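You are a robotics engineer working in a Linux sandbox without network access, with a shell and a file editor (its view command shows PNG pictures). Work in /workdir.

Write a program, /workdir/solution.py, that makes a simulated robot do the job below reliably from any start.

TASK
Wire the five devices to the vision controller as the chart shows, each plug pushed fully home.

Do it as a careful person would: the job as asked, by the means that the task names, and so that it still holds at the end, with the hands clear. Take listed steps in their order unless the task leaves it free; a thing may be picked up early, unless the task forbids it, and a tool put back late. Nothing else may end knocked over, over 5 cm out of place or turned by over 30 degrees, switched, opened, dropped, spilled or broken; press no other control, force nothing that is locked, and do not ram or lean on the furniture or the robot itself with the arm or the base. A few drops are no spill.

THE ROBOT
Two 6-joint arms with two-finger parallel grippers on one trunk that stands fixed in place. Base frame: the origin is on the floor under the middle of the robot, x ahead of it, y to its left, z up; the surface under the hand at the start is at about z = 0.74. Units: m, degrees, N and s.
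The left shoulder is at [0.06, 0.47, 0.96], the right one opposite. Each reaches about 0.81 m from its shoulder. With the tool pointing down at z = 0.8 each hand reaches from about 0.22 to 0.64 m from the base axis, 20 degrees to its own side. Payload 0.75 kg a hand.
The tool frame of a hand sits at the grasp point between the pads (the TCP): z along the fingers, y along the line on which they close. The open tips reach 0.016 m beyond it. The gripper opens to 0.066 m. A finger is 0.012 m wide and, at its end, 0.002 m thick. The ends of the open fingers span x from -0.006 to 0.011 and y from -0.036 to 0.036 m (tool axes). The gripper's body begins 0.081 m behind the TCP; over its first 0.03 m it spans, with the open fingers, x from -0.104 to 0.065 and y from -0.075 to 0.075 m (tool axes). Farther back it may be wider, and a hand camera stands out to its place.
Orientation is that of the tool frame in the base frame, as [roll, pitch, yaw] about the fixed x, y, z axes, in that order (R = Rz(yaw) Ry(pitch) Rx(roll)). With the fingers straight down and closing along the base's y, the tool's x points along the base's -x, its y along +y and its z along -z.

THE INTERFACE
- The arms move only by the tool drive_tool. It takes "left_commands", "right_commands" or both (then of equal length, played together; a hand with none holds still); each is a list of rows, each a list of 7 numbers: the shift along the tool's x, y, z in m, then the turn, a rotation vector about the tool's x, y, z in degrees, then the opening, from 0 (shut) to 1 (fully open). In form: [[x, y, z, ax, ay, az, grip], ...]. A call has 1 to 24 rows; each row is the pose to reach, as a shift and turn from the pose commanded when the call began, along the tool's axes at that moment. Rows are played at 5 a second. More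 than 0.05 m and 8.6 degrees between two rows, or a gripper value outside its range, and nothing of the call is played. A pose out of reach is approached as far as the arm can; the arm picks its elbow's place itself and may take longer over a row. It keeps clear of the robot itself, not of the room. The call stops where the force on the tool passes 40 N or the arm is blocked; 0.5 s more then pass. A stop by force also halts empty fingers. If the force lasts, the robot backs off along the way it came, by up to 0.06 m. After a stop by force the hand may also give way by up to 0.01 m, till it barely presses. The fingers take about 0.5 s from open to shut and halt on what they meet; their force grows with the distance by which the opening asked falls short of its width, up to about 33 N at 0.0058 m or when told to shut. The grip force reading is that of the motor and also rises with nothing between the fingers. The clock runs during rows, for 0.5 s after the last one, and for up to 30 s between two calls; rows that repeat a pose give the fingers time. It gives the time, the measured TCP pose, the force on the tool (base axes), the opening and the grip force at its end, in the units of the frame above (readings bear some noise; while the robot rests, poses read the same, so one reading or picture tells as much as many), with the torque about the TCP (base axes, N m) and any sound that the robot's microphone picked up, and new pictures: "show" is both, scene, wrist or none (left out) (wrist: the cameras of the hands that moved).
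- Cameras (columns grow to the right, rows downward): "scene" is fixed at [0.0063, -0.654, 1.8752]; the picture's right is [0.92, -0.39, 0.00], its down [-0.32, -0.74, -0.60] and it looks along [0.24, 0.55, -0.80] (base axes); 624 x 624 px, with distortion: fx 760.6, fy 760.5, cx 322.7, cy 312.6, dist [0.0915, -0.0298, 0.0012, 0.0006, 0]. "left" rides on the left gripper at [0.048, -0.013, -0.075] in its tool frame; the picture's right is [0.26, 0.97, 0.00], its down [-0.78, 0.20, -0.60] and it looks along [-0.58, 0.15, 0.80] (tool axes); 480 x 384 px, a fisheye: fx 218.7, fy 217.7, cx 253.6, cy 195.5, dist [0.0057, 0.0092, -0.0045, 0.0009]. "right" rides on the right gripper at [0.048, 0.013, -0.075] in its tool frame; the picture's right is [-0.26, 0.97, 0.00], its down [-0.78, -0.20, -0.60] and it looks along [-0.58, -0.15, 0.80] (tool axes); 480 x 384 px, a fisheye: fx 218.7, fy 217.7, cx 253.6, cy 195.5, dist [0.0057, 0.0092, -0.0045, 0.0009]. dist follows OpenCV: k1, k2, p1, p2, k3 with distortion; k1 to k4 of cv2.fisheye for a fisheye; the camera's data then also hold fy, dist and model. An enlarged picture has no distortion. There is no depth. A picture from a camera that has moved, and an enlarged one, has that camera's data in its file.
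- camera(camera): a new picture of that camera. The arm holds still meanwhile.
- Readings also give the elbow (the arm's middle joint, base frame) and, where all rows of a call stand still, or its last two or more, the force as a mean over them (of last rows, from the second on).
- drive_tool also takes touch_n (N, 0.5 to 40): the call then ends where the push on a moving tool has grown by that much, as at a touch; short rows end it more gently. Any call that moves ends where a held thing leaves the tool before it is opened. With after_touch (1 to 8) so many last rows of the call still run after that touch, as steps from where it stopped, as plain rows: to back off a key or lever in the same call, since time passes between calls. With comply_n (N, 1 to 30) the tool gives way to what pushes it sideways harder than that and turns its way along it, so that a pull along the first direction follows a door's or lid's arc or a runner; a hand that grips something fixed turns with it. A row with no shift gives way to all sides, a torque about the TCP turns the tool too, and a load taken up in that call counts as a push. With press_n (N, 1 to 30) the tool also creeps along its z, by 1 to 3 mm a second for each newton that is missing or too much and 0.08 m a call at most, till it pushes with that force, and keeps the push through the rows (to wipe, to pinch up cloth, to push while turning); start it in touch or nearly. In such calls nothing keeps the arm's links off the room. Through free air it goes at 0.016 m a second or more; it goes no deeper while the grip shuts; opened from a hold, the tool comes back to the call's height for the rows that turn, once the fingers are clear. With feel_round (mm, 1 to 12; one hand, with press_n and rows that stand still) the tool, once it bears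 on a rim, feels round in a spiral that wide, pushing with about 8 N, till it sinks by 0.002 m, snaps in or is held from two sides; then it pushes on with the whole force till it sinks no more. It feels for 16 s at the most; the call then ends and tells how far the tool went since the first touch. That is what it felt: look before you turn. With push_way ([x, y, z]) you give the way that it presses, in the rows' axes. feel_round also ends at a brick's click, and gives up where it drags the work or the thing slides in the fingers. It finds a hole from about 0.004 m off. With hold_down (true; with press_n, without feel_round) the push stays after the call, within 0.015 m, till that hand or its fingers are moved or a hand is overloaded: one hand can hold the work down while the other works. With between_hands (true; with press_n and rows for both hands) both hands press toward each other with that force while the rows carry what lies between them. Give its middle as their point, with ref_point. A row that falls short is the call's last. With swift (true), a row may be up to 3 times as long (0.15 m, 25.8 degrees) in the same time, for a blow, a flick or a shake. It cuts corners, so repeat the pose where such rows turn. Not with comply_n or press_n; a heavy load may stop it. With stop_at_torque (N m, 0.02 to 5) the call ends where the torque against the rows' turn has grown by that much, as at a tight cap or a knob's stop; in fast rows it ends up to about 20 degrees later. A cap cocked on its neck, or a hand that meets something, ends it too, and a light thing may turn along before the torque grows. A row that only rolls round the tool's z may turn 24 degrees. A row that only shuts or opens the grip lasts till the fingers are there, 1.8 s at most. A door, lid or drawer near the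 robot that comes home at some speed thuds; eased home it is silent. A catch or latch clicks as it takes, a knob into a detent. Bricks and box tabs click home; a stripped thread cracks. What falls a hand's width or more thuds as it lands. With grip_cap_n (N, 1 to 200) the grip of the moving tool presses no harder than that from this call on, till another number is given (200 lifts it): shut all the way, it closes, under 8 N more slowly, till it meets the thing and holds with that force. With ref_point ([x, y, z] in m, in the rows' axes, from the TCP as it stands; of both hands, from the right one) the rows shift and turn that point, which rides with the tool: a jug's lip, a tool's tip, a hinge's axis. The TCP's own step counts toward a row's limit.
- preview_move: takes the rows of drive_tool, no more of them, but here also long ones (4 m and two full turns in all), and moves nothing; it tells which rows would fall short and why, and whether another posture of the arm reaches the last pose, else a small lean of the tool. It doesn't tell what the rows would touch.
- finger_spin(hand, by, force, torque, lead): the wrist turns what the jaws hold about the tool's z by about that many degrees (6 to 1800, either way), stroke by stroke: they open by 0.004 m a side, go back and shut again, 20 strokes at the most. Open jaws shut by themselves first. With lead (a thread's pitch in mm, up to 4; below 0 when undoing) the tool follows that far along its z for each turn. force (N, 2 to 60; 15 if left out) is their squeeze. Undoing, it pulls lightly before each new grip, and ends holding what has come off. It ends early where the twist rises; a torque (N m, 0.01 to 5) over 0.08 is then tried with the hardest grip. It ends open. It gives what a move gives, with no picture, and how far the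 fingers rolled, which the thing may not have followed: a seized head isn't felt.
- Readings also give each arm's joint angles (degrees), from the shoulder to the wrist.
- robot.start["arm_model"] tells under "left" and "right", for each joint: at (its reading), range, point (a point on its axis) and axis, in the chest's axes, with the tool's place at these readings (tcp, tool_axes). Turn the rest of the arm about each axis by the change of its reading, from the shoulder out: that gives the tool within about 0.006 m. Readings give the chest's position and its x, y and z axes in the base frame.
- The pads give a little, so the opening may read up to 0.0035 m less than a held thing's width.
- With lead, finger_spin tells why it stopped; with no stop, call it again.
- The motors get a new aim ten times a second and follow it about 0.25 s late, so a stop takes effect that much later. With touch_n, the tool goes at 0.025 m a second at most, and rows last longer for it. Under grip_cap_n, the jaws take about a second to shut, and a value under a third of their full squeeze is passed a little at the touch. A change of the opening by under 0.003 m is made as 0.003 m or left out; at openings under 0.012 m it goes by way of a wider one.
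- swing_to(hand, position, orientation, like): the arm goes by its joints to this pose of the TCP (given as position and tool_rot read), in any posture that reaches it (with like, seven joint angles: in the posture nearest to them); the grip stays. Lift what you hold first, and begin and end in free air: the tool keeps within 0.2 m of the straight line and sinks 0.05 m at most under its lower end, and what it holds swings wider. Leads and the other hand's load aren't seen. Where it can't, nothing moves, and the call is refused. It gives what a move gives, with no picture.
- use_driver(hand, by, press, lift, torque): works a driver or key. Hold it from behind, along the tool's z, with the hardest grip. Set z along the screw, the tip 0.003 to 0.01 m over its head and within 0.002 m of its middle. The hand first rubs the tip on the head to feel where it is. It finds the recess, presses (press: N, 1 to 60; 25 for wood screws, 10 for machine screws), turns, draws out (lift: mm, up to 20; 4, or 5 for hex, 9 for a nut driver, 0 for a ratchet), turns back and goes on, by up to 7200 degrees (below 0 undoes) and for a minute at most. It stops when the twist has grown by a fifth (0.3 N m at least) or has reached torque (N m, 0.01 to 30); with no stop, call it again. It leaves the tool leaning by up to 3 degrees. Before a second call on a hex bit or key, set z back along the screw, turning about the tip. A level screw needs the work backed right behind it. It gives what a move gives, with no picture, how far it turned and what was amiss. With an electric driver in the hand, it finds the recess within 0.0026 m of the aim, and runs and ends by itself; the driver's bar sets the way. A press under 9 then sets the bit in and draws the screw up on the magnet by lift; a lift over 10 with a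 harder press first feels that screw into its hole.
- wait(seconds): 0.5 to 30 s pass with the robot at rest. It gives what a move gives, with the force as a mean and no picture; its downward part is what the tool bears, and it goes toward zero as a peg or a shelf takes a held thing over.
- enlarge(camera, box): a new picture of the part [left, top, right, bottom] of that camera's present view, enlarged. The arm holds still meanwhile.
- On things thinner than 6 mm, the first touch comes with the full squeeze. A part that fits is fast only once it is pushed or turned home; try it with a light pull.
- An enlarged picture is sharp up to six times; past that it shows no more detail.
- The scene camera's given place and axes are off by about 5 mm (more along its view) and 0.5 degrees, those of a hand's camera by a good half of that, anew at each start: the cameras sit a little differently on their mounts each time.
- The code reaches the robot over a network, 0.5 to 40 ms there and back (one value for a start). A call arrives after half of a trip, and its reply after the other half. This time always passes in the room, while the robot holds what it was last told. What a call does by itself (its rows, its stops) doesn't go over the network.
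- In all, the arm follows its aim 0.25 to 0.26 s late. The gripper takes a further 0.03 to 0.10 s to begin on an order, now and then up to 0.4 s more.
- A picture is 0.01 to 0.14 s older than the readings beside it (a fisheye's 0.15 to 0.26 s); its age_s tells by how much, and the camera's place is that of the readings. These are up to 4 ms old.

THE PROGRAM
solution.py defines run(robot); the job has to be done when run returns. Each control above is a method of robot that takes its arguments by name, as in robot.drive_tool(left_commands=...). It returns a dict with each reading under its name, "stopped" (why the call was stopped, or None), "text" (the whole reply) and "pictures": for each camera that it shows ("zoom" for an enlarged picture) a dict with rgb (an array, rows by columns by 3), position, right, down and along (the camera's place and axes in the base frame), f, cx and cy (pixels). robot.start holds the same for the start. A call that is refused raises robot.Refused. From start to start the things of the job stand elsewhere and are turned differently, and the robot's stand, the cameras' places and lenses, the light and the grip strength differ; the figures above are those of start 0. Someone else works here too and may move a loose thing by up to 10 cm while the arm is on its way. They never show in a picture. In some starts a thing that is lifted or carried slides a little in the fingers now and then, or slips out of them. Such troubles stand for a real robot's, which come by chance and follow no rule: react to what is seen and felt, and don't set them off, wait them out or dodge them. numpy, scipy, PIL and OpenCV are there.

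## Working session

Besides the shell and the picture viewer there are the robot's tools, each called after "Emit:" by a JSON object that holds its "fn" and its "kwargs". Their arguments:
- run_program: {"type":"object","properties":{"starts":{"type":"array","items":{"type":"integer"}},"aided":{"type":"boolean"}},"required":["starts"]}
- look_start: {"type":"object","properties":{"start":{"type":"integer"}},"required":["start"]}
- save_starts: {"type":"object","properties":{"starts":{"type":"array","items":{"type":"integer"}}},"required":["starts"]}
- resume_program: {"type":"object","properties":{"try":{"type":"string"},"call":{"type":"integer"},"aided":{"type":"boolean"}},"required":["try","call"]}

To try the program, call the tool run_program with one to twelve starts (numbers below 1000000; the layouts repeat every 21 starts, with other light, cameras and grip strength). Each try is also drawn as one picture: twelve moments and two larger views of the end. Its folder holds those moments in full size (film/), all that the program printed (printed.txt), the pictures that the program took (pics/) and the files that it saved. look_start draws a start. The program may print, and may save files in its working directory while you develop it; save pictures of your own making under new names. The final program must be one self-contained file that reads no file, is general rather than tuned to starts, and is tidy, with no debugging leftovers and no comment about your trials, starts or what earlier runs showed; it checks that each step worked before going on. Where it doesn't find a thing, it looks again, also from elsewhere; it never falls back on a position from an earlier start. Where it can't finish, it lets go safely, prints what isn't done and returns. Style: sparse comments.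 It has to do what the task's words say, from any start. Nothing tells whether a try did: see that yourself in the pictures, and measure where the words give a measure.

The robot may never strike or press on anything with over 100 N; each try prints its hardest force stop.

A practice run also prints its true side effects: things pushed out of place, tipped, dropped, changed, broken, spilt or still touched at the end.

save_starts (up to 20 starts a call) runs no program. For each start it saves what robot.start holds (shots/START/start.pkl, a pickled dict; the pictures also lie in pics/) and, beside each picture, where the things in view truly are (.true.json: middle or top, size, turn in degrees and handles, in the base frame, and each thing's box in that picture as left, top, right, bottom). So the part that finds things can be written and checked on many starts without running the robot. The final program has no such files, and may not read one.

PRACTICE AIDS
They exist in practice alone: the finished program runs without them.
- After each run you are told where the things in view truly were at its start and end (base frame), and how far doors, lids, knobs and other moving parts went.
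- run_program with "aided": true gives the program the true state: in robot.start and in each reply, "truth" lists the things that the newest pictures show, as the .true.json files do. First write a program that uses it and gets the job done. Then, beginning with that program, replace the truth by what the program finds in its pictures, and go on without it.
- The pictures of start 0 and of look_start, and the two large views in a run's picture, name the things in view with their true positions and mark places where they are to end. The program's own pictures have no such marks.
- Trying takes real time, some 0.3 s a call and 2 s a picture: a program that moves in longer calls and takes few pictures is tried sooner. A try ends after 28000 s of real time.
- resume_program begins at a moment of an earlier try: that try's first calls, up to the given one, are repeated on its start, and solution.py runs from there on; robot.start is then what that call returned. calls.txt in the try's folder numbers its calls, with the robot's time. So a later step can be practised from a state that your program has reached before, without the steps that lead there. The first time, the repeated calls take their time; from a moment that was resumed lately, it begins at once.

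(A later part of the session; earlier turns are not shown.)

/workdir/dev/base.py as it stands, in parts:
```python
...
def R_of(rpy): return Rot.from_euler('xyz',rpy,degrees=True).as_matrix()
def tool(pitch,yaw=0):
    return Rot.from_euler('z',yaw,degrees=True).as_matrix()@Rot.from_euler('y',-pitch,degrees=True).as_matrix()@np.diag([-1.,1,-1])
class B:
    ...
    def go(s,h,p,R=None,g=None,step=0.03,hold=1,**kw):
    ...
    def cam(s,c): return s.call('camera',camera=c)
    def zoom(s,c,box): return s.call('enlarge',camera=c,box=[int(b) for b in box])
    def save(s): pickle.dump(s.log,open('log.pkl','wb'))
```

View /workdir/view/a.png

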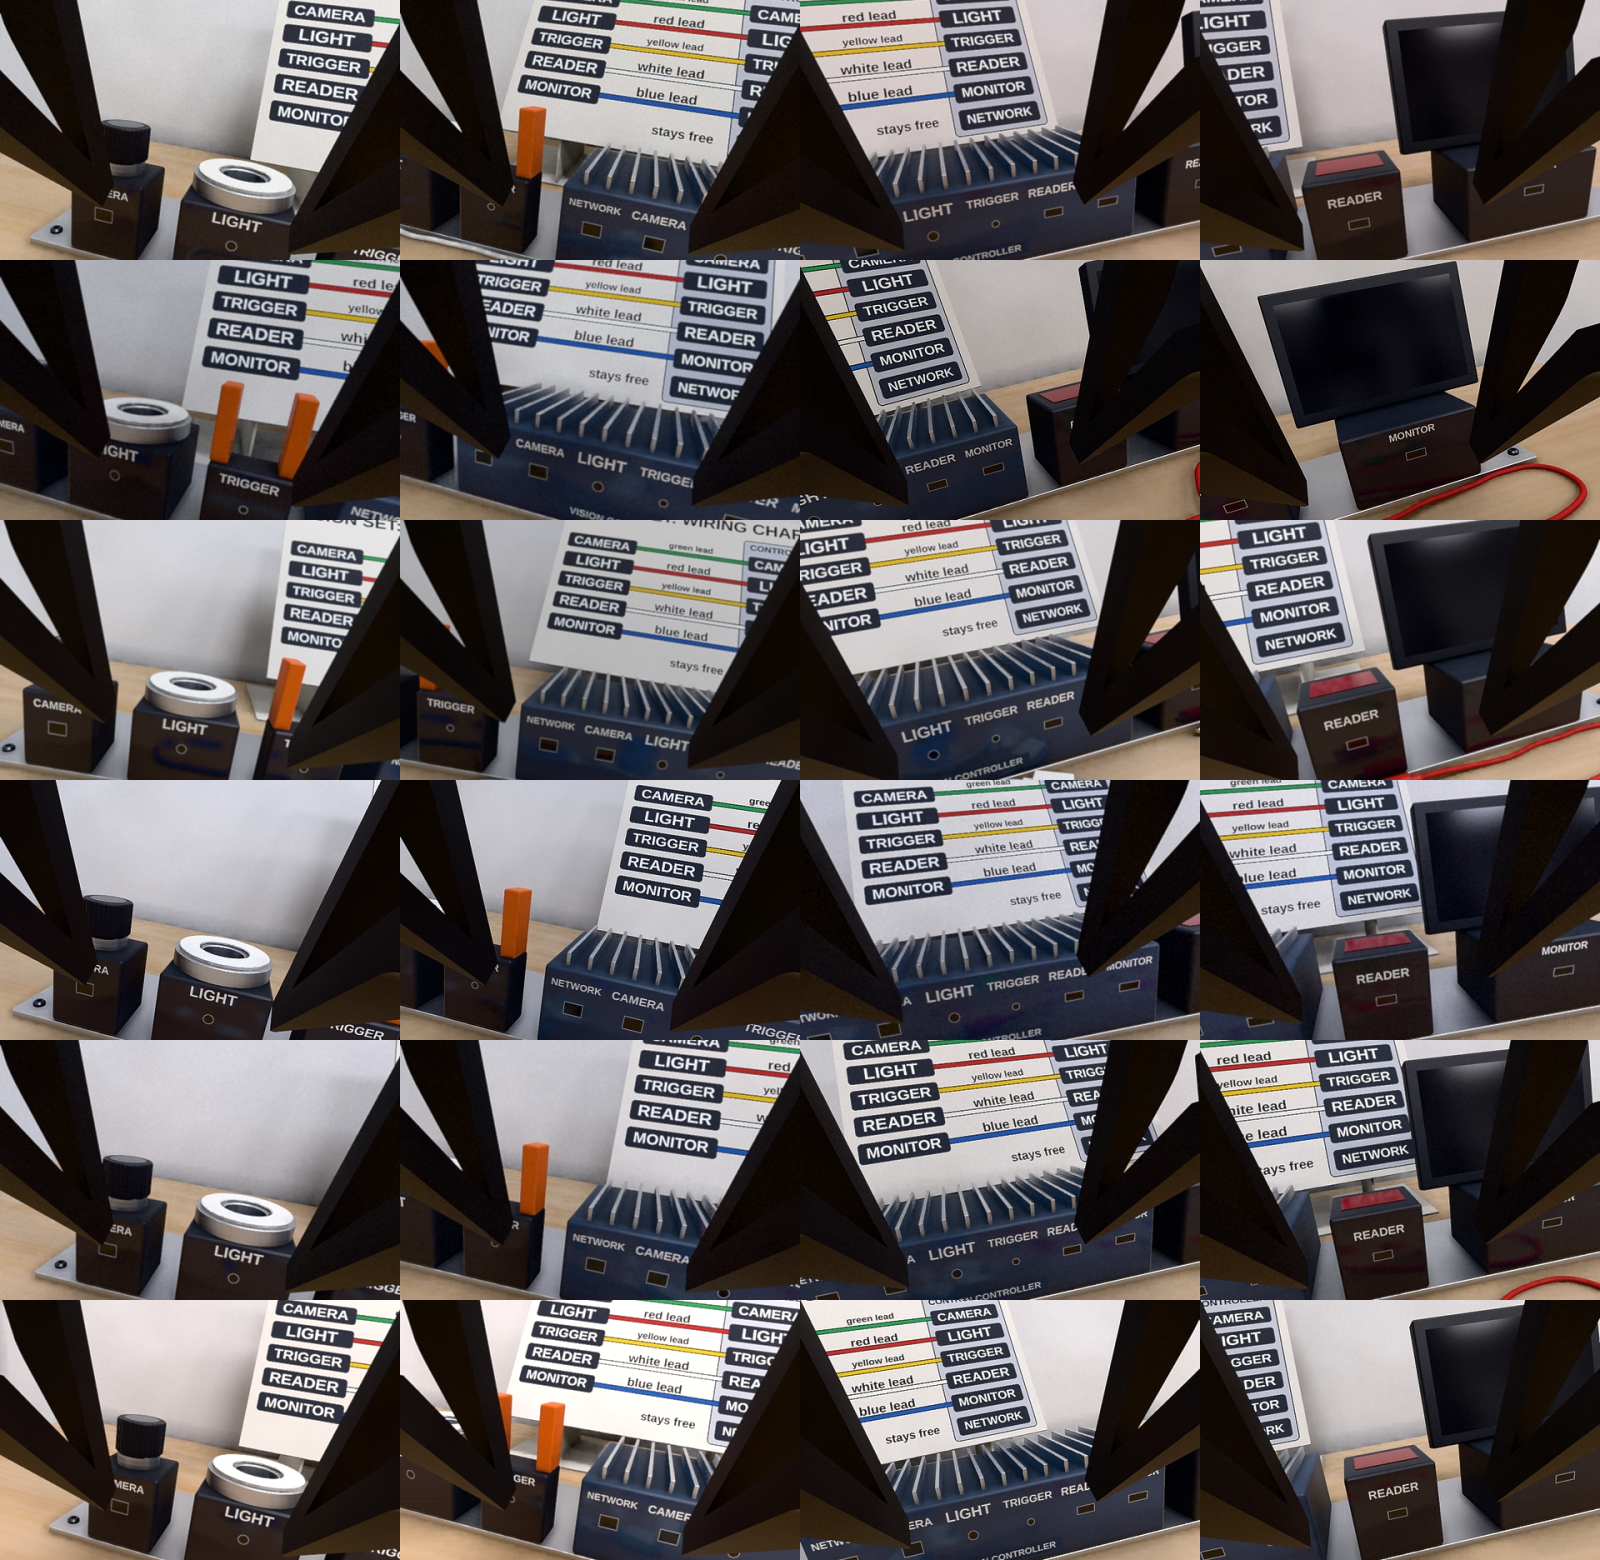

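```bash
cd /workdir; cat > solution.py <<'E'
import sys; sys.path.insert(0,'/workdir/dev')
from base import *
def run(robot):
    b=B(robot)
    b.go('right',[0.3,-0.35,1.05],tool(0))
    b.go('left',[0.3,0.35,1.05],tool(0),show='scene')
    def shots(h):
        b.cam(h); b.zoom(h,[150,60,350,260]); b.zoom(h,[190,110,310,230])
    for i,y in enumerate(np.arange(0.44,-0.02,-0.035)):
        b.go('left',[0.475-0.03*(i%2),y,0.835+0.01*(i%3)],tool(45,[0,-12,8][i%3]-max(0,(0.15-y)*80)),hold=3); shots('left')
    b.go('left',[0.3,0.35,1.05],tool(0))
    for i,y in enumerate(np.arange(0.10,-0.3,-0.035)):
        b.go('right',[0.475-0.03*(i%2),y,0.835+0.01*(i%3)],tool(45,[0,12,-8][i%3]+max(0,(y+0.05)*80)),hold=3); shots('right')
    b.go('right',[0.3,-0.35,1.05],tool(0))
    b.save()
E
```

```text
(no output)
```

Emit:
{"fn": "run_program", "kwargs": {"starts": [0]}}

```text
start 0: the program ran to its end; ended at 56 s after 108 calls; force stops 0; side effects: none; picture: runs/005_start0/film.png
truly, at the start (base frame, m): green lead middle [0.24, -0.104, 0.743]; green plug middle [0.185, 0.074, 0.747], turned 11.0 degrees; green plug middle [0.229, 0.07, 0.747], turned 11.0 degrees; red lead middle [0.327, -0.289, 0.743]; red plug middle [0.373, -0.124, 0.746], turned -23.0 degrees; red plug middle [0.407, -0.151, 0.746], turned -23.0 degrees; yellow lead middle [0.264, 0.194, 0.743]; yellow plug middle [0.291, 0.037, 0.746], turned -170.0 degrees; yellow plug middle [0.33, 0.057, 0.746], turned -170.0 degrees; white lead middle [0.38, 0.204, 0.743]; white plug middle [0.381, 0.065, 0.746], turned -143.0 degrees; white plug middle [0.407, 0.1, 0.746], turned -143.0 degrees; blue lead middle [0.353, 0.351, 0.743]; blue plug middle [0.305, 0.197, 0.746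], turned 170.0 degrees; blue plug middle [0.348, 0.201, 0.746], turned 170.0 degrees
truly, at the end (base frame, m): green lead middle [0.24, -0.104, 0.743]; green plug middle [0.185, 0.074, 0.747], turned 11.0 degrees; green plug middle [0.229, 0.07, 0.747], turned 11.0 degrees; red lead middle [0.327, -0.289, 0.743]; red plug middle [0.373, -0.124, 0.746], turned -23.0 degrees; red plug middle [0.407, -0.151, 0.746], turned -23.0 degrees; yellow lead middle [0.264, 0.194, 0.743]; yellow plug middle [0.291, 0.037, 0.746], turned -170.0 degrees; yellow plug middle [0.33, 0.057, 0.746], turned -170.0 degrees; white lead middle [0.38, 0.204, 0.743]; white plug middle [0.381, 0.065, 0.746], turned -143.0 degrees; white plug middle [0.407, 0.1, 0.746], turned -143.0 degrees; blue lead middle [0.353, 0.351, 0.743]; blue plug middle [0.305, 0.197, 0.746], turned 170.0 degrees; blue plug middle [0.348, 0.201, 0.746], turned 170.0 degrees
```

```bash
cd /workdir; python3 - <<'E'
import pickle, numpy as np, cv2
L=pickle.load(open(f'runs/005_start0/log.pkl','rb'))
z=[r['pictures']['zoom'] for n,k,r in L if n=='enlarge']
print(z[0]['f'],z[1]['f'],z[0]['rgb'].shape)
ims=[cv2.resize(p['rgb'][::-1,::-1],(300,300),interpolation=cv2.INTER_AREA) for p in z[0::2]]
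while len(ims)%6: ims.append(ims[0]*0)
cv2.imwrite('view/a.png',np.vstack([np.hstack(ims[i:i+6]) for i in range(0,len(ims),6)])[...,::-1])
E
```

```text
419.7 808.3 (480, 480, 3)
```

View /workdir/view/a.png

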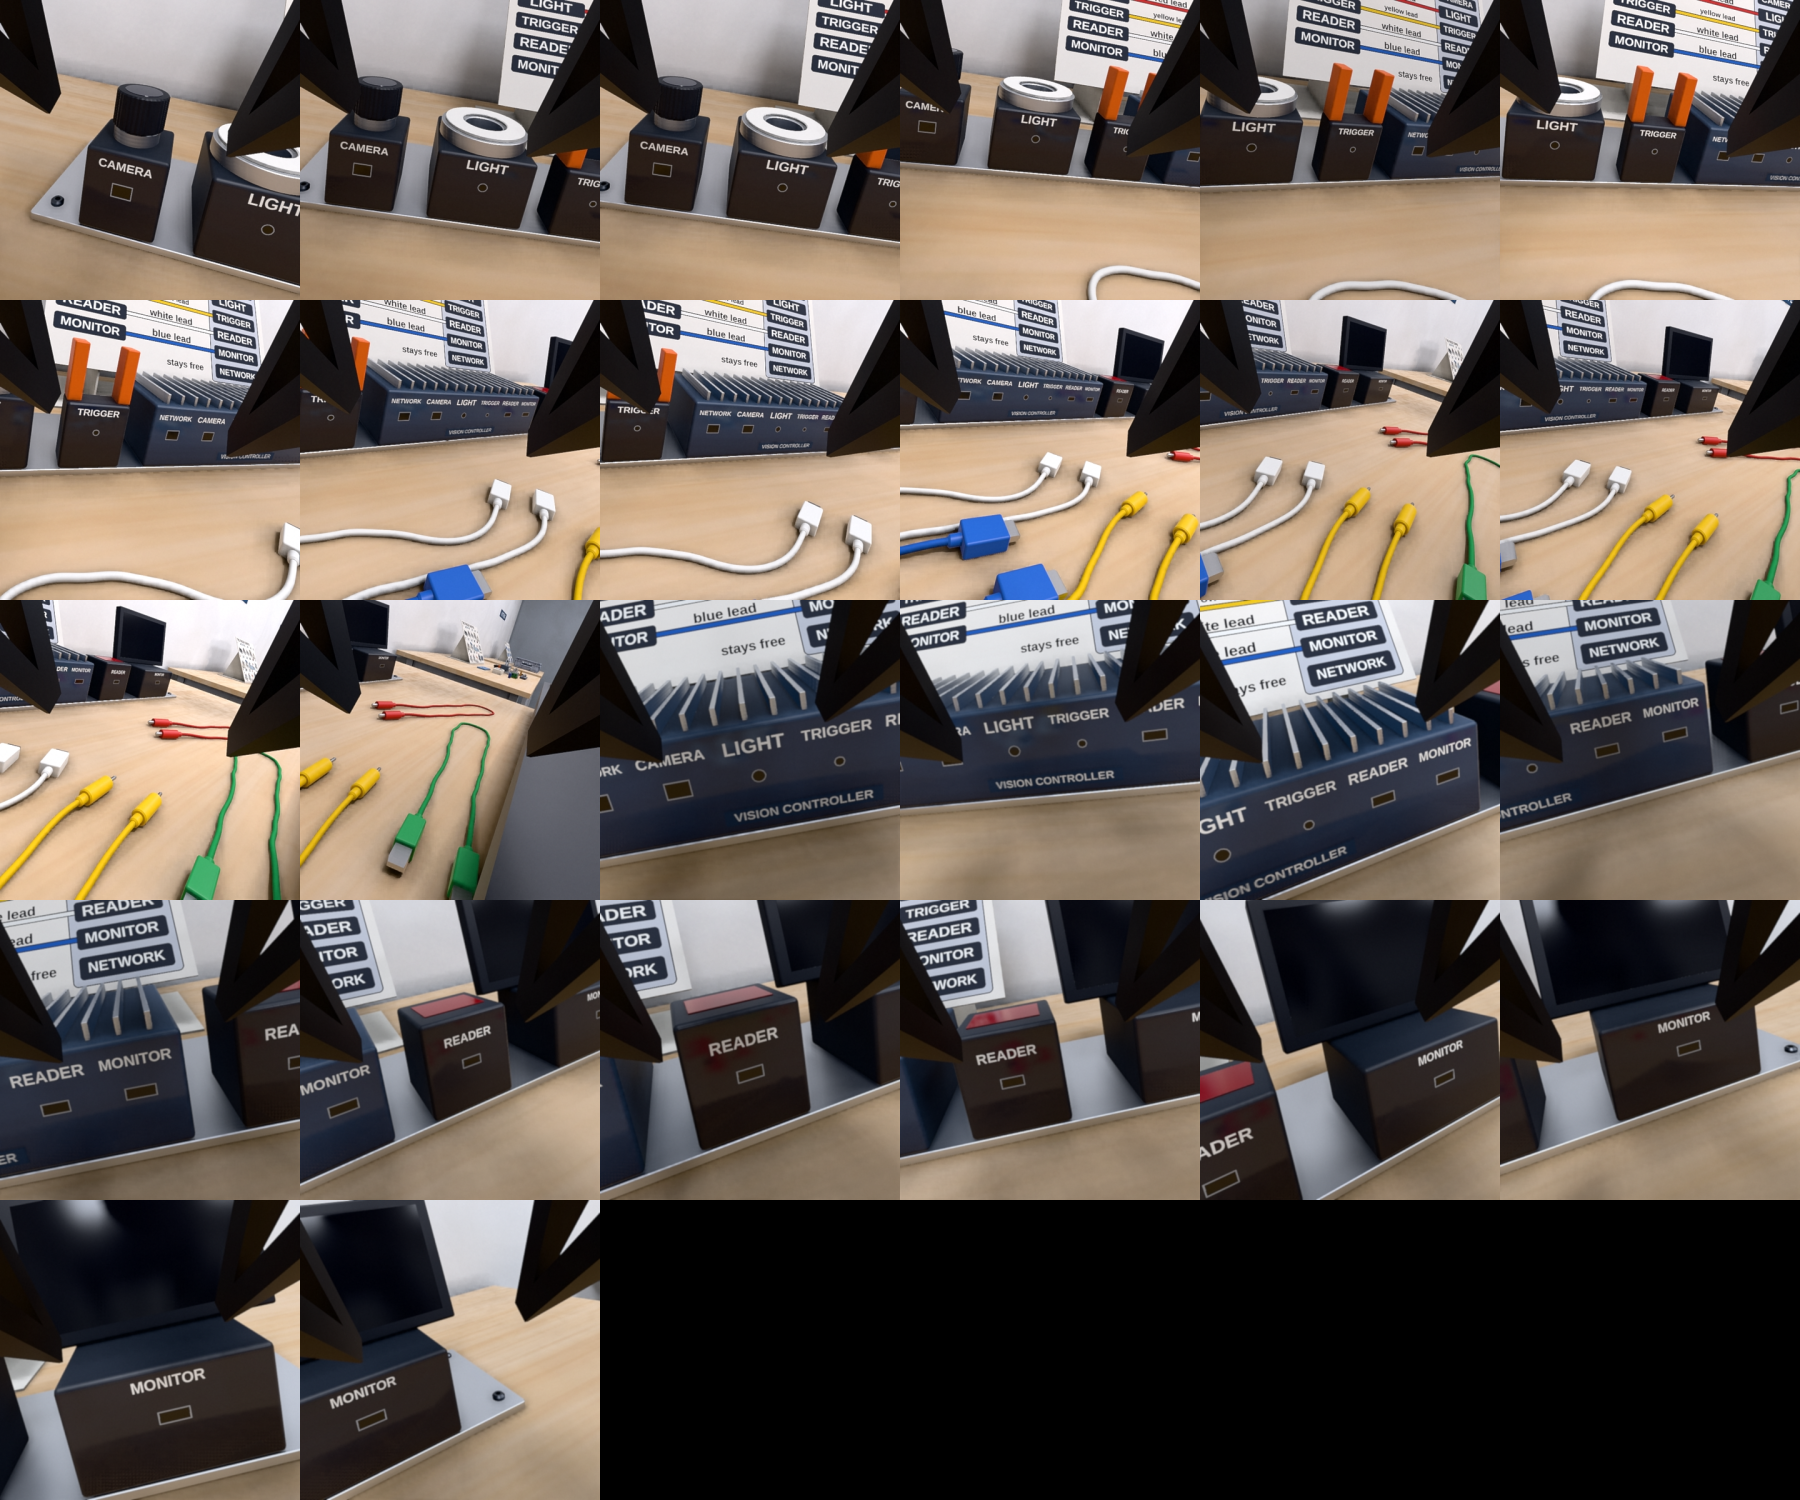

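```bash
cd /workdir; python3 - <<'E'
import pickle, numpy as np, cv2
from scipy.spatial.transform import Rotation as Rot
np.set_printoptions(precision=3,suppress=True,linewidth=200)
L=pickle.load(open(f'runs/005_start0/log.pkl','rb'))
for n,k,r in L:
    if n=='drive_tool':
        h='left' if 'left_commands' in k else 'right'
        print(h[0],k['cmd'][h][0],np.array(r[h+'_position']),r[h+'_tool_rot'],r[h+'_joint angles'],r['stopped'], [x for x in r['text'].split('\n') if x.split(':')[0] not in r and 'allow' not in x])
E
```

```text
r [ 0.3  -0.35  1.05] [ 0.3   -0.349  1.049] [179.8, -0.5, -180.0] [26.4, -16.8, 0.0, 109.8, 0.4, 87.3, 26.3] None []
l [0.3  0.35 1.05] [0.299 0.35  1.049] [179.8, -0.2, -180.0] [26.7, -17.2, 0.0, 110.1, -0.1, 87.4, 26.6] None []
l [0.475 0.44  0.835] [0.451 0.424 0.871] [-179.6, 38.9, -179.8] [9.5, 3.2, 0.0, 136.7, -74.1, 5.9, 81.6] None []
l [0.445 0.405 0.845] [0.421 0.39  0.878] [-179.0, 39.4, 169.9] [12.9, -1.8, 0.0, 141.8, -50.1, 1.0, 52.2] None []
l [0.475 0.37  0.855] [0.421 0.39  0.877] [-178.7, 39.4, 170.3] [13.0, -1.8, 0.0, 141.8, -47.7, 1.0, 50.1] None []
l [0.445 0.335 0.835] [0.381 0.367 0.862] [-177.9, 39.5, 163.0] [16.2, -3.7, 0.0, 149.2, -27.9, -5.6, 27.2] None []
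l [0.475 0.3   0.845] [0.397 0.326 0.874] [-176.7, 40.5, 151.9] [17.7, -1.0, 0.0, 142.8, -82.4, -10.2, 74.2] None []
l [0.445 0.265 0.855] [0.388 0.315 0.876] [-176.9, 39.7, 157.9] [24.4, -2.6, 0.0, 143.6, -66.1, -1.8, 67.9] None []
l [0.475 0.23  0.835] [0.39  0.272 0.858] [-176.6, 40.3, 150.4] [28.9, 4.4, 0.0, 140.3, -38.0, -6.3, 37.3] None []
l [0.445 0.195 0.845] [0.349 0.257 0.869] [-175.7, 40.7, 138.9] [30.0, -1.1, 0.0, 144.6, -75.3, -11.8, 66.4] None []
l [0.475 0.16  0.855] [0.35  0.24  0.874] [-176.2, 40.3, 146.0] [37.5, -1.0, 0.0, 142.6, -39.3, -2.4, 41.9] None []
l [0.445 0.125 0.835] [0.304 0.234 0.859] [-175.0, 40.6, 137.1] [40.0, -2.3, 0.0, 149.4, -42.6, -10.1, 39.9] None []
l [0.475 0.09  0.845] [0.3   0.191 0.87 ] [-174.1, 42.0, 123.0] [40.2, 0.9, 0.0, 142.6, -80.7, -17.1, 67.3] None []
l [0.445 0.055 0.855] [0.277 0.186 0.876] [-175.2, 41.1, 131.6] [50.7, -3.5, 0.0, 145.6, -45.7, -4.7, 47.3] None []
l [0.475 0.02  0.835] [0.265 0.146 0.859] [-174.1, 42.1, 122.6] [53.1, 4.5, 0.0, 141.4, -49.6, -11.6, 45.7] None []
l [ 0.445 -0.015  0.845] [0.222 0.144 0.87 ] [-172.8, 42.8, 108.4] [53.0, 0.8, 0.0, 143.6, -79.5, -19.8, 64.4] None []
l [0.3  0.35 1.05] [0.419 0.46  1.046] [-173.5, 1.4, 127.3] [-1.1, 2.8, 0.0, 89.5, -175.1, -92.1, 126.1] None []
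r [0.475 0.1   0.835] [0.473 0.093 0.839] [179.6, 44.1, -168.2] [62.5, 69.6, 0.0, 25.3, -38.3, 59.6, 62.9] None []
r [0.445 0.065 0.845] [0.439 0.058 0.834] [-179.2, 43.5, -158.5] [62.5, 50.5, 0.0, 64.4, -46.1, 39.8, 71.1] None []
r [0.475 0.03  0.855] [0.47  0.025 0.86 ] [179.9, 44.1, 178.6] [61.4, 54.5, 0.0, 51.4, -45.7, 59.7, 81.7] None []
r [ 0.445 -0.005  0.835] [ 0.443 -0.011  0.827] [-178.8, 43.7, -176.1] [61.7, 46.1, 0.0, 74.7, -53.4, 47.8, 91.6] None []
r [ 0.475 -0.04   0.845] [ 0.473 -0.047  0.839] [-179.4, 43.8, -167.2] [54.8, 39.3, 0.0, 85.6, -57.2, 34.1, 85.4] None []
r [ 0.445 -0.075  0.855] [ 0.442 -0.084  0.849] [-178.7, 44.0, 172.5] [59.1, 37.3, 0.0, 87.1, -55.1, 51.8, 101.4] None []
r [ 0.475 -0.11   0.835] [ 0.472 -0.118  0.83 ] [-179.2, 43.8, 180.0] [52.3, 35.3, 0.0, 95.6, -63.5, 38.3, 101.0] None []
r [ 0.445 -0.145  0.845] [ 0.441 -0.149  0.841] [-179.9, 43.8, -167.9] [50.0, 24.9, 0.0, 112.8, -78.8, 25.8, 107.0] None []
r [ 0.475 -0.18   0.855] [ 0.469 -0.184  0.861] [179.5, 44.4, 172.1] [48.3, 25.7, 0.0, 106.4, -65.3, 39.4, 105.8] None []
r [ 0.445 -0.215  0.835] [ 0.44  -0.218  0.832] [-179.9, 43.8, -179.8] [46.2, 22.1, 0.0, 120.9, -84.0, 30.1, 119.8] None []
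r [ 0.475 -0.25   0.845] [ 0.472 -0.255  0.842] [179.2, 43.8, -168.5] [33.8, 18.6, 0.0, 124.3, -107.7, 15.1, 124.6] None []
r [ 0.445 -0.285  0.855] [ 0.442 -0.29   0.854] [179.7, 43.6, 171.9] [38.9, 14.4, 0.0, 128.0, -82.3, 30.4, 118.9] None []
r [ 0.3  -0.35  1.05] [ 0.298 -0.357  1.048] [179.8, -1.2, -179.8] [25.0, -17.4, 0.0, 110.5, 0.7, 87.9, 24.7] None []
```

```bash
cd /workdir; cat > dev/kin.py <<'E'
import numpy as np
from scipy.spatial.transform import Rotation as Rot
UP=np.hypot(0.3,0.05955); BEND=np.arctan2(0.05955,0.3); FORE=0.3; TOOL=0.19975
SIDE={'left':1.0,'right':-1.0}
def rx(a): c,s=np.cos(a),np.sin(a); return np.array([[1,0,0],[0,c,-s],[0,s,c]])
def ry(a): c,s=np.cos(a),np.sin(a); return np.array([[c,0,s],[0,1,0],[-s,0,c]])
def rz(a): c,s=np.cos(a),np.sin(a); return np.array([[c,-s,0],[s,c,0],[0,0,1]])
def shoulder(h): return np.array([0.06,0.47*SIDE[h],0.96])
def fk(h,q):
    # q: heading, shoulder, elbow, forearm roll, wrist pitch, wrist roll (rad, own signs)
    A=rz(q[0]); e=shoulder(h)+A@ry(q[1]+BEND)@[0,0,UP]
    F=A@ry(q[1]+q[2]); w=e+F[:,2]*FORE
    R=F@rz(q[3])@ry(q[4])@rz(q[5])
    return w+R[:,2]*TOOL,R
def ik(h,p,R):
    w=p-R[:,2]*TOOL-shoulder(h); d=np.linalg.norm(w)
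    if d>UP+FORE-1e-4: return None
    q0=np.arctan2(w[1],w[0]); t=np.arctan2(np.hypot(w[0],w[1]),w[2])
    a=np.arccos((UP**2+d*d-FORE**2)/(2*UP*d)); b=np.arccos((FORE**2+d*d-UP**2)/(2*FORE*d))
    q1=t-a-BEND; q2=t+b-q1
    M=(rz(q0)@ry(q1+q2)).T@R
    return np.array([q0,q1,q2,np.arctan2(M[1,2],M[0,2]),np.arccos(np.clip(M[2,2],-1,1)),np.arctan2(M[2,1],-M[2,0])])
def jac(h,q):
    p,R=fk(h,q); J=np.zeros((6,6))
    for i in range(6):
        d=np.zeros(6); d[i]=1e-6; p2,R2=fk(h,q+d)
        J[:3,i]=(p2-p)/1e-6; J[3:,i]=Rot.from_matrix(R2@R.T).as_rotvec()/1e-6
    return J
E
python3 - <<'E'
import sys; sys.path.insert(0,'dev')
import pickle
from kin import *; from base import *
np.set_printoptions(precision=2,suppress=True,linewidth=200)
L=pickle.load(open(f'runs/005_start0/log.pkl','rb'))
prev={}
for n,k,r in L:
    if n=='drive_tool':
        h='left' if 'left_commands' in k else 'right'
        q=np.degrees(ik(h,np.array(r[h+'_position']),R_of(r[h+'_tool_rot'])))
        qc=np.degrees(ik(h,*k['cmd'][h]))
        if h=='right' or h not in prev: print(h[0],q,np.array(r[h+'_joint angles'])[[0,1,3,4,5,6]],'err',q-qc,'dir',np.sign(qc-prev.get(h,qc)))
        prev[h]=qc
E
```

```text
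r [ 26.4  -16.75 109.81   0.4   87.3   26.38] [ 26.4 -16.8 109.8   0.4  87.3  26.3] err [-0.16  0.35 -0.06  0.4   0.07 -0.18] dir [0. 0. 0. 0. 0. 0.]
l [-26.7  -17.17 110.05   0.09  87.39 -26.7 ] [ 26.7 -17.2 110.1  -0.1  87.4  26.6] err [-0.13 -0.06  0.17  0.09  0.16 -0.14] dir [0. 0. 0. 0. 0. 0.]AttributeError: 'NoneType' object has no attribute 'degrees'

The above exception was the direct cause of the following exception:

Traceback (most recent call last):
  File "<stdin>", line 11, in <module>
TypeError: loop of ufunc does not support argument 0 of type NoneType which has no callable degrees method
```

```bash
cd /workdir; python3 - <<'E'
import sys; sys.path.insert(0,'dev')
import pickle
from kin import *; from base import *
np.set_printoptions(precision=2,suppress=True,linewidth=200)
for f in ['runs/005_start0','runs/004_start1','runs/004_start2']:
  L=pickle.load(open(f+'/log.pkl','rb'))
  prev={}
  for n,k,r in L:
    if n=='drive_tool':
        h='left' if 'left_commands' in k else 'right'
        q=np.degrees(ik(h,np.array(r[h+'_position']),R_of(r[h+'_tool_rot'])))
        qc=ik(h,*k['cmd'][h])
        if qc is None: continue
        qc=np.degrees(qc)
        if h=='right' or '004' in f: print(h[0],q,'err',q-qc,'move',np.round(qc-prev.get(h,qc)),r[h+'_contact_force'])
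        prev[h]=qc
E
```

```text
r [ 26.4  -16.75 109.81   0.4   87.3   26.38] err [-0.16  0.35 -0.06  0.4   0.07 -0.18] move [0. 0. 0. 0. 0. 0.] [4.6, 2.0, 2.1]
r [ 62.47  50.44  64.52 -46.25  39.74  71.19] err [ 0.1  -0.35  2.29  0.19 -0.23  0.6 ] move [ 36.  68. -48. -46. -47.  44.] [5.3, 9.8, -2.9]
r [ 61.41  54.55  51.42 -45.74  59.68  81.74] err [-0.08 -2.33  3.27  0.69 -0.81  0.05] move [ -1.   6. -14.   0.  21.  11.] [-5.3, -9.9, 0.4]
r [ 61.65  46.13  74.69 -53.47  47.81  91.75] err [-0.21  0.14  0.81  1.09  0.24 -0.53] move [  0. -11.  26.  -8. -13.  11.] [3.9, 6.9, -3.2]
r [ 54.84  39.28  85.62 -57.36  34.03  85.53] err [-0.35 -0.2   1.17  0.87 -0.07 -0.51] move [ -7.  -7.  11.  -4. -13.  -6.] [4.1, 6.0, -3.8]
r [ 59.1   37.36  87.13 -55.25  51.88 101.58] err [-0.31 -0.4   1.65  0.62 -0.19 -0.16] move [ 4. -2.  1.  2. 18. 16.] [1.0, -0.3, -3.8]
r [ 52.31  35.26  95.63 -63.63  38.37 101.11] err [-0.44 -0.27  1.06  1.15 -0.1  -0.78] move [ -7.  -2.   9.  -9. -14.   0.] [4.0, 5.6, -3.1]
r [ 49.95  24.9  112.84 -79.16  25.71 107.31] err [-0.19 -0.22  0.77  1.41 -0.56 -1.24] move [ -3. -10.  17. -16. -12.   7.] [3.6, 4.8, -3.5]
r [ 48.25  25.71 106.43 -65.43  39.31 105.96] err [-0.13 -1.99  1.87  0.74 -0.76 -0.79] move [-2.  3. -8. 14. 14. -2.] [-4.0, -5.0, 0.3]
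r [ 46.15  22.08 120.88 -84.08  30.09 119.93] err [-0.14 -0.48  0.95  1.11 -0.77 -0.96] move [ -2.  -5.  15. -19.  -9.  14.] [2.6, 4.7, -3.9]
r [  33.78   18.54  124.34 -107.65   15.18  124.67] err [-0.77 -0.4   0.73  0.42 -1.4  -0.5 ] move [-12.  -4.   4. -23. -14.   4.] [4.7, 4.1, -3.8]
r [ 38.92  14.36 128.01 -82.41  30.36 118.97] err [-0.94 -0.85  0.85  1.51 -1.46 -1.89] move [ 5. -4.  4. 24. 15. -4.] [2.3, 1.2, -2.7]
r [ 24.97 -17.37 110.49   0.68  87.89  24.74] err [-1.6  -0.27  0.61  0.68  0.66 -1.83] move [-13. -32. -17.  84.  55. -94.] [1.1, 1.1, -3.1]
r [ 26.32 -17.17 110.01   0.36  86.98  26.3 ] err [-0.25 -0.06  0.13  0.36 -0.25 -0.27] move [0. 0. 0. 0. 0. 0.] [4.0, 3.2, 2.2]
l [-26.81 -16.72 109.53  -0.27  87.5  -26.8 ] err [-0.25  0.38 -0.34 -0.27  0.27 -0.24] move [0. 0. 0. 0. 0. 0.] [4.7, -2.9, 2.5]
l [-34.25   8.83 131.11  64.47  20.69 -92.34] err [ 0.46 -0.76 -0.03 -0.37 -0.46  0.5 ] move [ -8.  27.  21.  65. -66. -66.] [0.7, 0.2, 2.3]
l [-56.37  29.62  96.31  45.03  42.24 -87.38] err [ 0.07 -0.35  0.23 -0.1  -0.16  0.19] move [-22.  20. -35. -20.  21.   5.] [-3.4, 6.3, 1.0]
l [-26.48 -16.75 110.8   -0.22  86.84 -26.46] err [ 0.09  0.36  0.93 -0.22 -0.39  0.11] move [ 30. -47.  14. -45.  45.  61.] [0.0, -0.7, -2.8]
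r [ 62.45  44.5   68.23 -37.8   55.93  81.13] err [ 0.02 -0.39  0.19  0.19  0.24 -0.11] move [ 36.  62. -42. -38. -32.  55.] [-2.2, -4.6, 1.8]
r [ 47.86  19.48 115.79 -53.37  31.76  91.29] err [ 0.13  0.85 -0.45  0.63  0.12 -0.26] move [-15. -26.  48. -16. -24.  10.] [3.9, 5.0, -2.7]
r [ 26.25 -17.39 110.55   0.63  86.53  26.31] err [-0.31 -0.29  0.68  0.63 -0.7  -0.25] move [0. 0. 0. 0. 0. 0.] [4.2, 3.1, 1.9]
l [-26.64 -16.74 109.74   0.22  87.22 -26.45] err [-0.07  0.37 -0.14  0.22 -0.01  0.12] move [0. 0. 0. 0. 0. 0.] [4.3, -1.9, 2.2]
l [-34.67   9.41 130.59  65.    21.91 -93.04] err [ 0.04 -0.18 -0.56  0.16  0.76 -0.2 ] move [ -8.  27.  21.  65. -66. -66.] [-0.3, -0.3, 2.7]
l [-56.29  29.75  96.65  45.71  42.29 -87.79] err [ 0.16 -0.22  0.57  0.58 -0.12 -0.22] move [-22.  20. -35. -20.  21.   5.] [-2.9, 5.2, 1.7]
l [-27.13 -16.34 110.07   0.31  86.99 -27.15] err [-0.57  0.76  0.2   0.31 -0.24 -0.58] move [ 30. -47.  14. -45.  45.  61.] [0.6, -0.3, -4.3]
r [ 62.3   44.54  67.8  -37.15  56.23  80.62] err [-0.13 -0.35 -0.23  0.84  0.54 -0.63] move [ 36.  62. -42. -38. -32.  55.] [-4.0, -8.4, 0.9]
r [ 47.81  19.46 115.72 -53.44  31.65  91.35] err [ 0.08  0.84 -0.52  0.55  0.01 -0.19] move [-15. -26.  48. -16. -24.  10.] [3.6, 5.3, -2.1]
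```

```bash
cd /workdir; cat > dev/cam.py <<'E'
import numpy as np, cv2
from scipy.spatial.transform import Rotation as Rot
def axes(p):
    M=np.array([p['right'],p['down'],p['along']],float).T
    u,_,v=np.linalg.svd(M); return u@v
def project_cam(p,X):
    X=np.asarray(X,float); f=p['f']; fy=p.get('fy',f); m=p.get('model')
    if m=='fisheye':
        r=np.hypot(X[...,0],X[...,1])+1e-12; t=np.arctan2(r,X[...,2]); k=p['dist']; t2=t*t
        s=t*(1+t2*(k[0]+t2*(k[1]+t2*(k[2]+t2*k[3]))))/r
        x,y=X[...,0]*s,X[...,1]*s
    else:
        z=np.maximum(X[...,2],1e-4); x,y=X[...,0]/z,X[...,1]/z
        if m=='radial':
            k=p['dist']; r2=np.minimum(x*x+y*y,1.5); s=1+r2*(k[0]+r2*(k[1]+r2*k[4]))
            x,y=x*s+2*k[2]*x*y+k[3]*(r2+2*x*x),y*s+k[2]*(r2+2*y*y)+2*k[3]*x*y
    return np.stack([f*x+p['cx'],fy*y+p['cy']],-1)
def project(p,X,pose=None):
    c,R=pose if pose is not None else (np.array(p['position']),axes(p))
    return project_cam(p,(np.asarray(X,float)-c)@R)
def rays_cam(p,uv):
    uv=np.asarray(uv,float); x=(uv[...,0]-p['cx'])/p['f']; y=(uv[...,1]-p['cy'])/p.get('fy',p['f']); m=p.get('model')
    if m=='fisheye':
        rd=np.hypot(x,y)+1e-12; t=rd.copy(); k=p['dist']
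        for _ in range(6):
            t2=t*t; t=rd/(1+t2*(k[0]+t2*(k[1]+t2*(k[2]+t2*k[3]))))
        return np.stack([x/rd*np.sin(t),y/rd*np.sin(t),np.cos(t)],-1)
    if m=='radial':
        k=p['dist']; x0,y0=x,y
        for _ in range(8):
            r2=x*x+y*y; s=1+r2*(k[0]+r2*(k[1]+r2*k[4]))
            x,y=(x0-2*k[2]*x*y-k[3]*(r2+2*x*x))/s,(y0-k[2]*(r2+2*y*y)-2*k[3]*x*y)/s
    v=np.stack([x,y,np.ones_like(x)],-1); return v/np.linalg.norm(v,axis=-1,keepdims=True)
def warp(p,X,pose=None,img=None):
    uv=project(p,X,pose).astype(np.float32)
    return cv2.remap(p['rgb'] if img is None else img,uv[...,0],uv[...,1],cv2.INTER_LINEAR)
E
cat > dev/ba1.py <<'E'
import sys; sys.path.insert(0,'dev')
import pickle
from cam import *
from scipy.optimize import least_squares
from scipy.sparse import lil_matrix
np.set_printoptions(precision=4,suppress=True,linewidth=200)
L=pickle.load(open(f'runs/005_start0/log.pkl','rb'))
V=[]
for i,(n,k,r) in enumerate(L):
    if n=='camera': V.append(dict(h=k['camera'],pics=[r['pictures'][k['camera']],L[i+1][2]['pictures']['zoom'],L[i+2][2]['pictures']['zoom']],rd=L[i-1][2]))
sift=cv2.SIFT_create(contrastThreshold=0.015)
for v in V:
    v['c']=np.array(v['pics'][2]['position']); v['R']=axes(v['pics'][2])
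    R=[];D=[];W=[]
    for j,p in enumerate(v['pics']):
        g=cv2.cvtColor(p['rgb'],cv2.COLOR_RGB2GRAY); s=1
        if j==0: g=cv2.resize(g,None,fx=2,fy=2,interpolation=cv2.INTER_CUBIC); s=2
        kp,d=sift.detectAndCompute(g,None)
        uv=(np.array([k.pt for k in kp])-0.25+0.5)/s-0.5
        ray=rays_cam(p,uv); keep=np.array([k.size for k in kp])<14
        if j<2:
            u2=project_cam(v['pics'][j+1],ray); keep&=~((u2>10)&(u2<470)).all(1)
        if j==0: keep&=ray[:,2]>0.62
        R.append(ray[keep]);D.append(d[keep]);W.append(np.full(keep.sum(),min(p['f'],600)))
    v['ray']=np.vstack(R); d=np.vstack(D); v['d']=np.sqrt(d/d.sum(1,keepdims=True)).astype(np.float32); v['w']=np.concatenate(W)
par={}
def find(a):
    while par.setdefault(a,a)!=a: a=par[a]
    return a
bf=cv2.BFMatcher()
for a in range(len(V)):
    for b in range(a+1,len(V)):
        A,Bv=V[a],V[b]
        if np.linalg.norm(A['c']-Bv['c'])>0.3: continue
        m=[x for x,y in bf.knnMatch(A['d'],Bv['d'],k=2) if x.distance<0.75*y.distance]
        m=[x for x in m if (A['ray'][x.queryIdx]@A['R'].T)@(Bv['ray'][x.trainIdx]@Bv['R'].T)>0.5 and not (A['h']==Bv['h'] and A['ray'][x.queryIdx]@Bv['ray'][x.trainIdx]>0.99999)]
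        if len(m)<15: continue
        ra=A['ray'][[x.queryIdx for x in m]]; rb=Bv['ray'][[x.trainIdx for x in m]]
        t=Bv['c']-A['c']; n=np.cross(t,ra@A['R'].T); n/=np.linalg.norm(n,axis=1,keepdims=True)+1e-9
        ok=np.abs((n*(rb@Bv['R'].T)).sum(1))<(0.08 if A['h']==Bv['h'] else 0.2)
        m=[x for x,o in zip(m,ok) if o]; ra=ra[ok]; rb=rb[ok]
        if len(m)<15: continue
        E,inl=cv2.findEssentialMat(ra[:,:2]/ra[:,2:],rb[:,:2]/rb[:,2:],np.eye(3),cv2.RANSAC,0.999,0.002)
        if inl is None or inl.sum()<15: continue
        for x,o in zip(m,inl.ravel()):
            if o: par[find((a,x.queryIdx))]=find((b,x.trainIdx))
T={}
for k in list(par): T.setdefault(find(k),[]).append(k)
T=[t for t in T.values() if len(t)>=3 and len({a for a,_ in t})==len(t)]
def tri(t,C,Rs):
    A=np.zeros((3,3));b=np.zeros(3)
    for a,i in t:
        d=Rs[a]@V[a]['ray'][i]; P=np.eye(3)-np.outer(d,d); A+=P;b+=P@C[a]
    return np.linalg.solve(A+1e-9*np.eye(3),b)
C0=np.array([v['c'] for v in V]); R0=np.array([v['R'] for v in V])
X=np.array([tri(t,C0,R0) for t in T]); ok=(X[:,0]>0.25)&(X[:,0]<1.0)&(X[:,2]>0.7)&(abs(X[:,1])<0.7)
ok&=np.array([min((X[j]-C0[a])@R0[a][:,2] for a,_ in t)>0.05 for j,t in enumerate(T)])
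T=[t for t,o in zip(T,ok) if o]; X=X[ok]
print(len(T),'tracks',np.bincount([a for t in T for a,_ in t]))
n=len(V); C=C0.copy(); Rs=R0.copy()
for it,sc in enumerate([30,30,10,10,5,5,3,3,2,2,1,1,1,1,.7,.7,.7,.7,.7,.7,.7,.7]):
    H=np.zeros((6*n,6*n)); g=np.zeros(6*n); S=[]; errs=[]
    for j,t in enumerate(T):
        Hp=np.eye(3)*1e2; gp=np.zeros(3); Wm={}
        for a,i in t:
            r=V[a]['ray'][i]; Y=Rs[a].T@(X[j]-C[a]); d=np.linalg.norm(Y); u=Y/d
            e=(u-r)*V[a]['w'][i]; P=(np.eye(3)-np.outer(u,u))/d*V[a]['w'][i]
            w=1/(1+(e@e)/sc**2)/0.25; errs.append(np.sqrt(e@e))
            Jp=P@Rs[a].T; Jc=np.hstack([-Jp,P@np.array([[0,-Y[2],Y[1]],[Y[2],0,-Y[0]],[-Y[1],Y[0],0]])])
            Hp+=w*Jp.T@Jp; gp+=w*Jp.T@e; s=slice(6*a,6*a+6); H[s,s]+=w*Jc.T@Jc; g[s]+=w*Jc.T@e; Wm[a]=w*Jc.T@Jp
        Hi=np.linalg.inv(Hp); idx=np.concatenate([np.arange(6*a,6*a+6) for a in Wm]); Wf=np.vstack(list(Wm.values()))
        H[np.ix_(idx,idx)]-=Wf@Hi@Wf.T; g[idx]-=Wf@Hi@gp; S.append((Hi,gp,idx,Wf))
    for a in range(n):
        s=slice(6*a,6*a+6); w=np.array([1/0.004]*3+[1/0.05]*3)**2
        e=np.r_[C[a]-C0[a],Rot.from_matrix(R0[a].T@Rs[a]).as_rotvec()]; H[s,s]+=np.diag(w); g[s]+=w*e
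    d=-np.linalg.solve(H,g)
    for j,(Hi,gp,idx,Wf) in enumerate(S): X[j]-=Hi@(gp+Wf.T@d[idx])
    for a in range(n): C[a]+=d[6*a:6*a+3]; Rs[a]=Rs[a]@Rot.from_rotvec(d[6*a+3:6*a+6]).as_matrix()
print(np.percentile(errs,[25,50,75,90]))
for a in range(n): print(V[a]['h'][0],C0[a],1000*(C[a]-C0[a]).round(4),Rot.from_matrix(Rs[a]@R0[a].T).as_rotvec(degrees=True).round(2))
for a,v in enumerate(V): v['pose']=(C[a],Rs[a]); [v.pop(k) for k in('d','ray','w')]
pickle.dump((V,X),open('dev/ba1.pkl','wb'))
F=X[(X[:,0]>0.5)&(X[:,0]<0.6)&(X[:,2]>0.745)&(X[:,2]<0.81)]
A=np.c_[np.ones(len(F)),F[:,1],F[:,2]-0.78]; w=np.ones(len(F))
for _ in range(30): k=np.linalg.lstsq(A*w[:,None],F[:,0]*w,rcond=None)[0]; e=F[:,0]-A@k; w=1/np.sqrt(1+(e/0.0005)**2)
print('face',k,len(F)); 
for y in np.arange(-0.3,0.45,0.05):
    m=(abs(F[:,1]-y)<0.025)
    if m.sum()>2: print(round(y,2),m.sum(),round(1000*np.median(e[m]),2),np.median(F[m,2]).round(4))
E
time python3 dev/ba1.py
```

```text
1492 tracks [ 65 215 233 296 524 466 589 562 645 446 180 329  74  53 389 342 420 320 297 132 100 110  25  27  22  18]
[0.0891 0.1703 0.3182 0.7312]
l [0.3677 0.4119 0.8988] [-2.8 -9.7 -8.1] [ 2.09 -2.59  0.21]
l [0.3363 0.3933 0.9045] [ 3.1  2.6 -0.2] [ 0.26 -0.15 -2.44]
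l [0.3359 0.3929 0.9043] [ 3.4  3.  -0. ] [ 0.5  -0.23 -2.62]
l [0.2976 0.3822 0.8887] [ 2.   3.4 -0.6] [ 0.33 -0.44 -2.4 ]
l [0.3185 0.3587 0.899 ] [-1.5  1.2 -1.4] [ 0.19  0.59 -2.6 ]
l [0.3064 0.339  0.9024] [ 0.1  1.3 -1.2] [ 0.14  0.1  -2.97]
l [0.3123 0.307  0.8833] [-0.7  0.9 -1.1] [-0.02 -0.2  -2.36]
l [0.2808 0.3081 0.894 ] [-4.   1.8 -1.3] [ 0.06  0.57 -2.64]
l [0.2761 0.2815 0.8998] [-1.3  2.1 -0.3] [ 0.04 -0.19 -2.74]
l [0.2379 0.2877 0.8847] [-3.7  2.  -0.8] [-0.26  0.08 -2.49]
l [0.25   0.2602 0.8936] [-7.2  2.4 -1.1] [ 0.23  0.74 -2.64]
l [0.2159 0.2463 0.9011] [-2.   2.  -1.4] [ 0.   -0.6  -3.95]
l [0.2156 0.2158 0.882 ] [-6.4  1.2 -1.5] [-0.23  0.29 -2.61]
l [0.1927 0.225  0.8926] [-8.2  4.  -1.2] [ 0.24  0.79 -2.78]
r [0.3859 0.0881 0.8605] [  7.5 -11.5   3.4] [-0.11  5.35 -3.89]
r [0.3538 0.0398 0.8556] [ 9.9 -8.9  2.9] [-0.02  3.87 -5.25]
r [0.3841 0.0405 0.8807] [ 8.4 -7.5  2.2] [ 0.24  4.42 -4.86]
r [ 0.3555 -0.0019  0.8485] [ 8.7 -8.5  2.3] [ 0.06  3.36 -5.77]
r [ 0.3856 -0.0523  0.8602] [  9.1 -11.6   1.8] [ 0.24  2.99 -5.99]
r [ 0.3581 -0.0571  0.87  ] [ 7.2 -9.3  2. ] [ 0.12  3.16 -5.94]
r [ 0.3861 -0.103   0.8516] [  8.  -10.3   0.8] [ 0.11  2.4  -6.6 ]
r [ 0.3537 -0.1533  0.8627] [ 9.6 -9.4  0.7] [ 0.03  0.96 -7.06]
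r [ 0.3849 -0.1597  0.8811] [-1.7 -1.6 -2.1] [-9.98 -8.35 -3.63]
r [ 0.3531 -0.2049  0.8537] [-12.1  18.5  12.2] [27.03  3.28 43.72]
r [ 0.3846 -0.2595  0.8637] [-15.3  37.   -4. ] [26.16 -3.67 36.66]
r [ 0.3579 -0.265   0.8753] [-10.1   4.8  -1.7] [25.44  1.07 35.77]
face [0.5176 0.0131 0.0131] 389
-0.3 4 -1.0 0.7936
-0.25 3 0.36 0.7965
-0.2 3 2.68 0.8066
-0.15 8 -2.15 0.7965
-0.1 3 1.29 0.8069
-0.05 27 0.21 0.7985
-0.0 41 0.16 0.7974
0.05 96 0.07 0.7577
0.1 48 -0.03 0.7972
0.15 51 -0.12 0.7993
0.2 14 -0.14 0.799
0.25 29 -0.47 0.8007
0.3 9 0.84 0.8024
0.35 31 0.47 0.8012
0.4 5 2.51 0.7992
real	0m40.618s
user	0m48.044s
sys	0m2.282s
```

```bash
cd /workdir; cat > dev/rect1.py <<'E'
import sys; sys.path.insert(0,'dev')
import pickle
from cam import *
V,X=pickle.load(open('dev/ba1.pkl','rb'))
res=0.0004
ys=np.arange(0.46,-0.30,-res); zs=np.arange(0.825,0.735,-res)
Y,Z=np.meshgrid(ys,zs); P=np.stack([0.5176+0.0131*Y+0.0131*(Z-0.78),Y,Z],-1)
rows=[]
for a in (1,4,7,15,17,19,21):
    v=V[a]; im=warp(v['pics'][0],P,v['pose']); 
    p=v['pics'][1]; uv=project(p,P,v['pose']); m=((uv>1)&(uv<478)).all(-1); im[m]=warp(p,P,v['pose'])[m]
    rows.append(im)
im=(255*(np.vstack(rows)/255.)**0.6).astype(np.uint8)
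for y in np.arange(-0.25,0.46,0.05): x=int((0.46-y)/res); cv2.line(im,(x,0),(x,8),(255,0,0)); cv2.putText(im,f'{y:.2f}',(x,20),0,0.4,(255,0,0))
cv2.imwrite('view/a.png',im[...,::-1])
E
python3 dev/rect1.py
```

```text
(no output)
```

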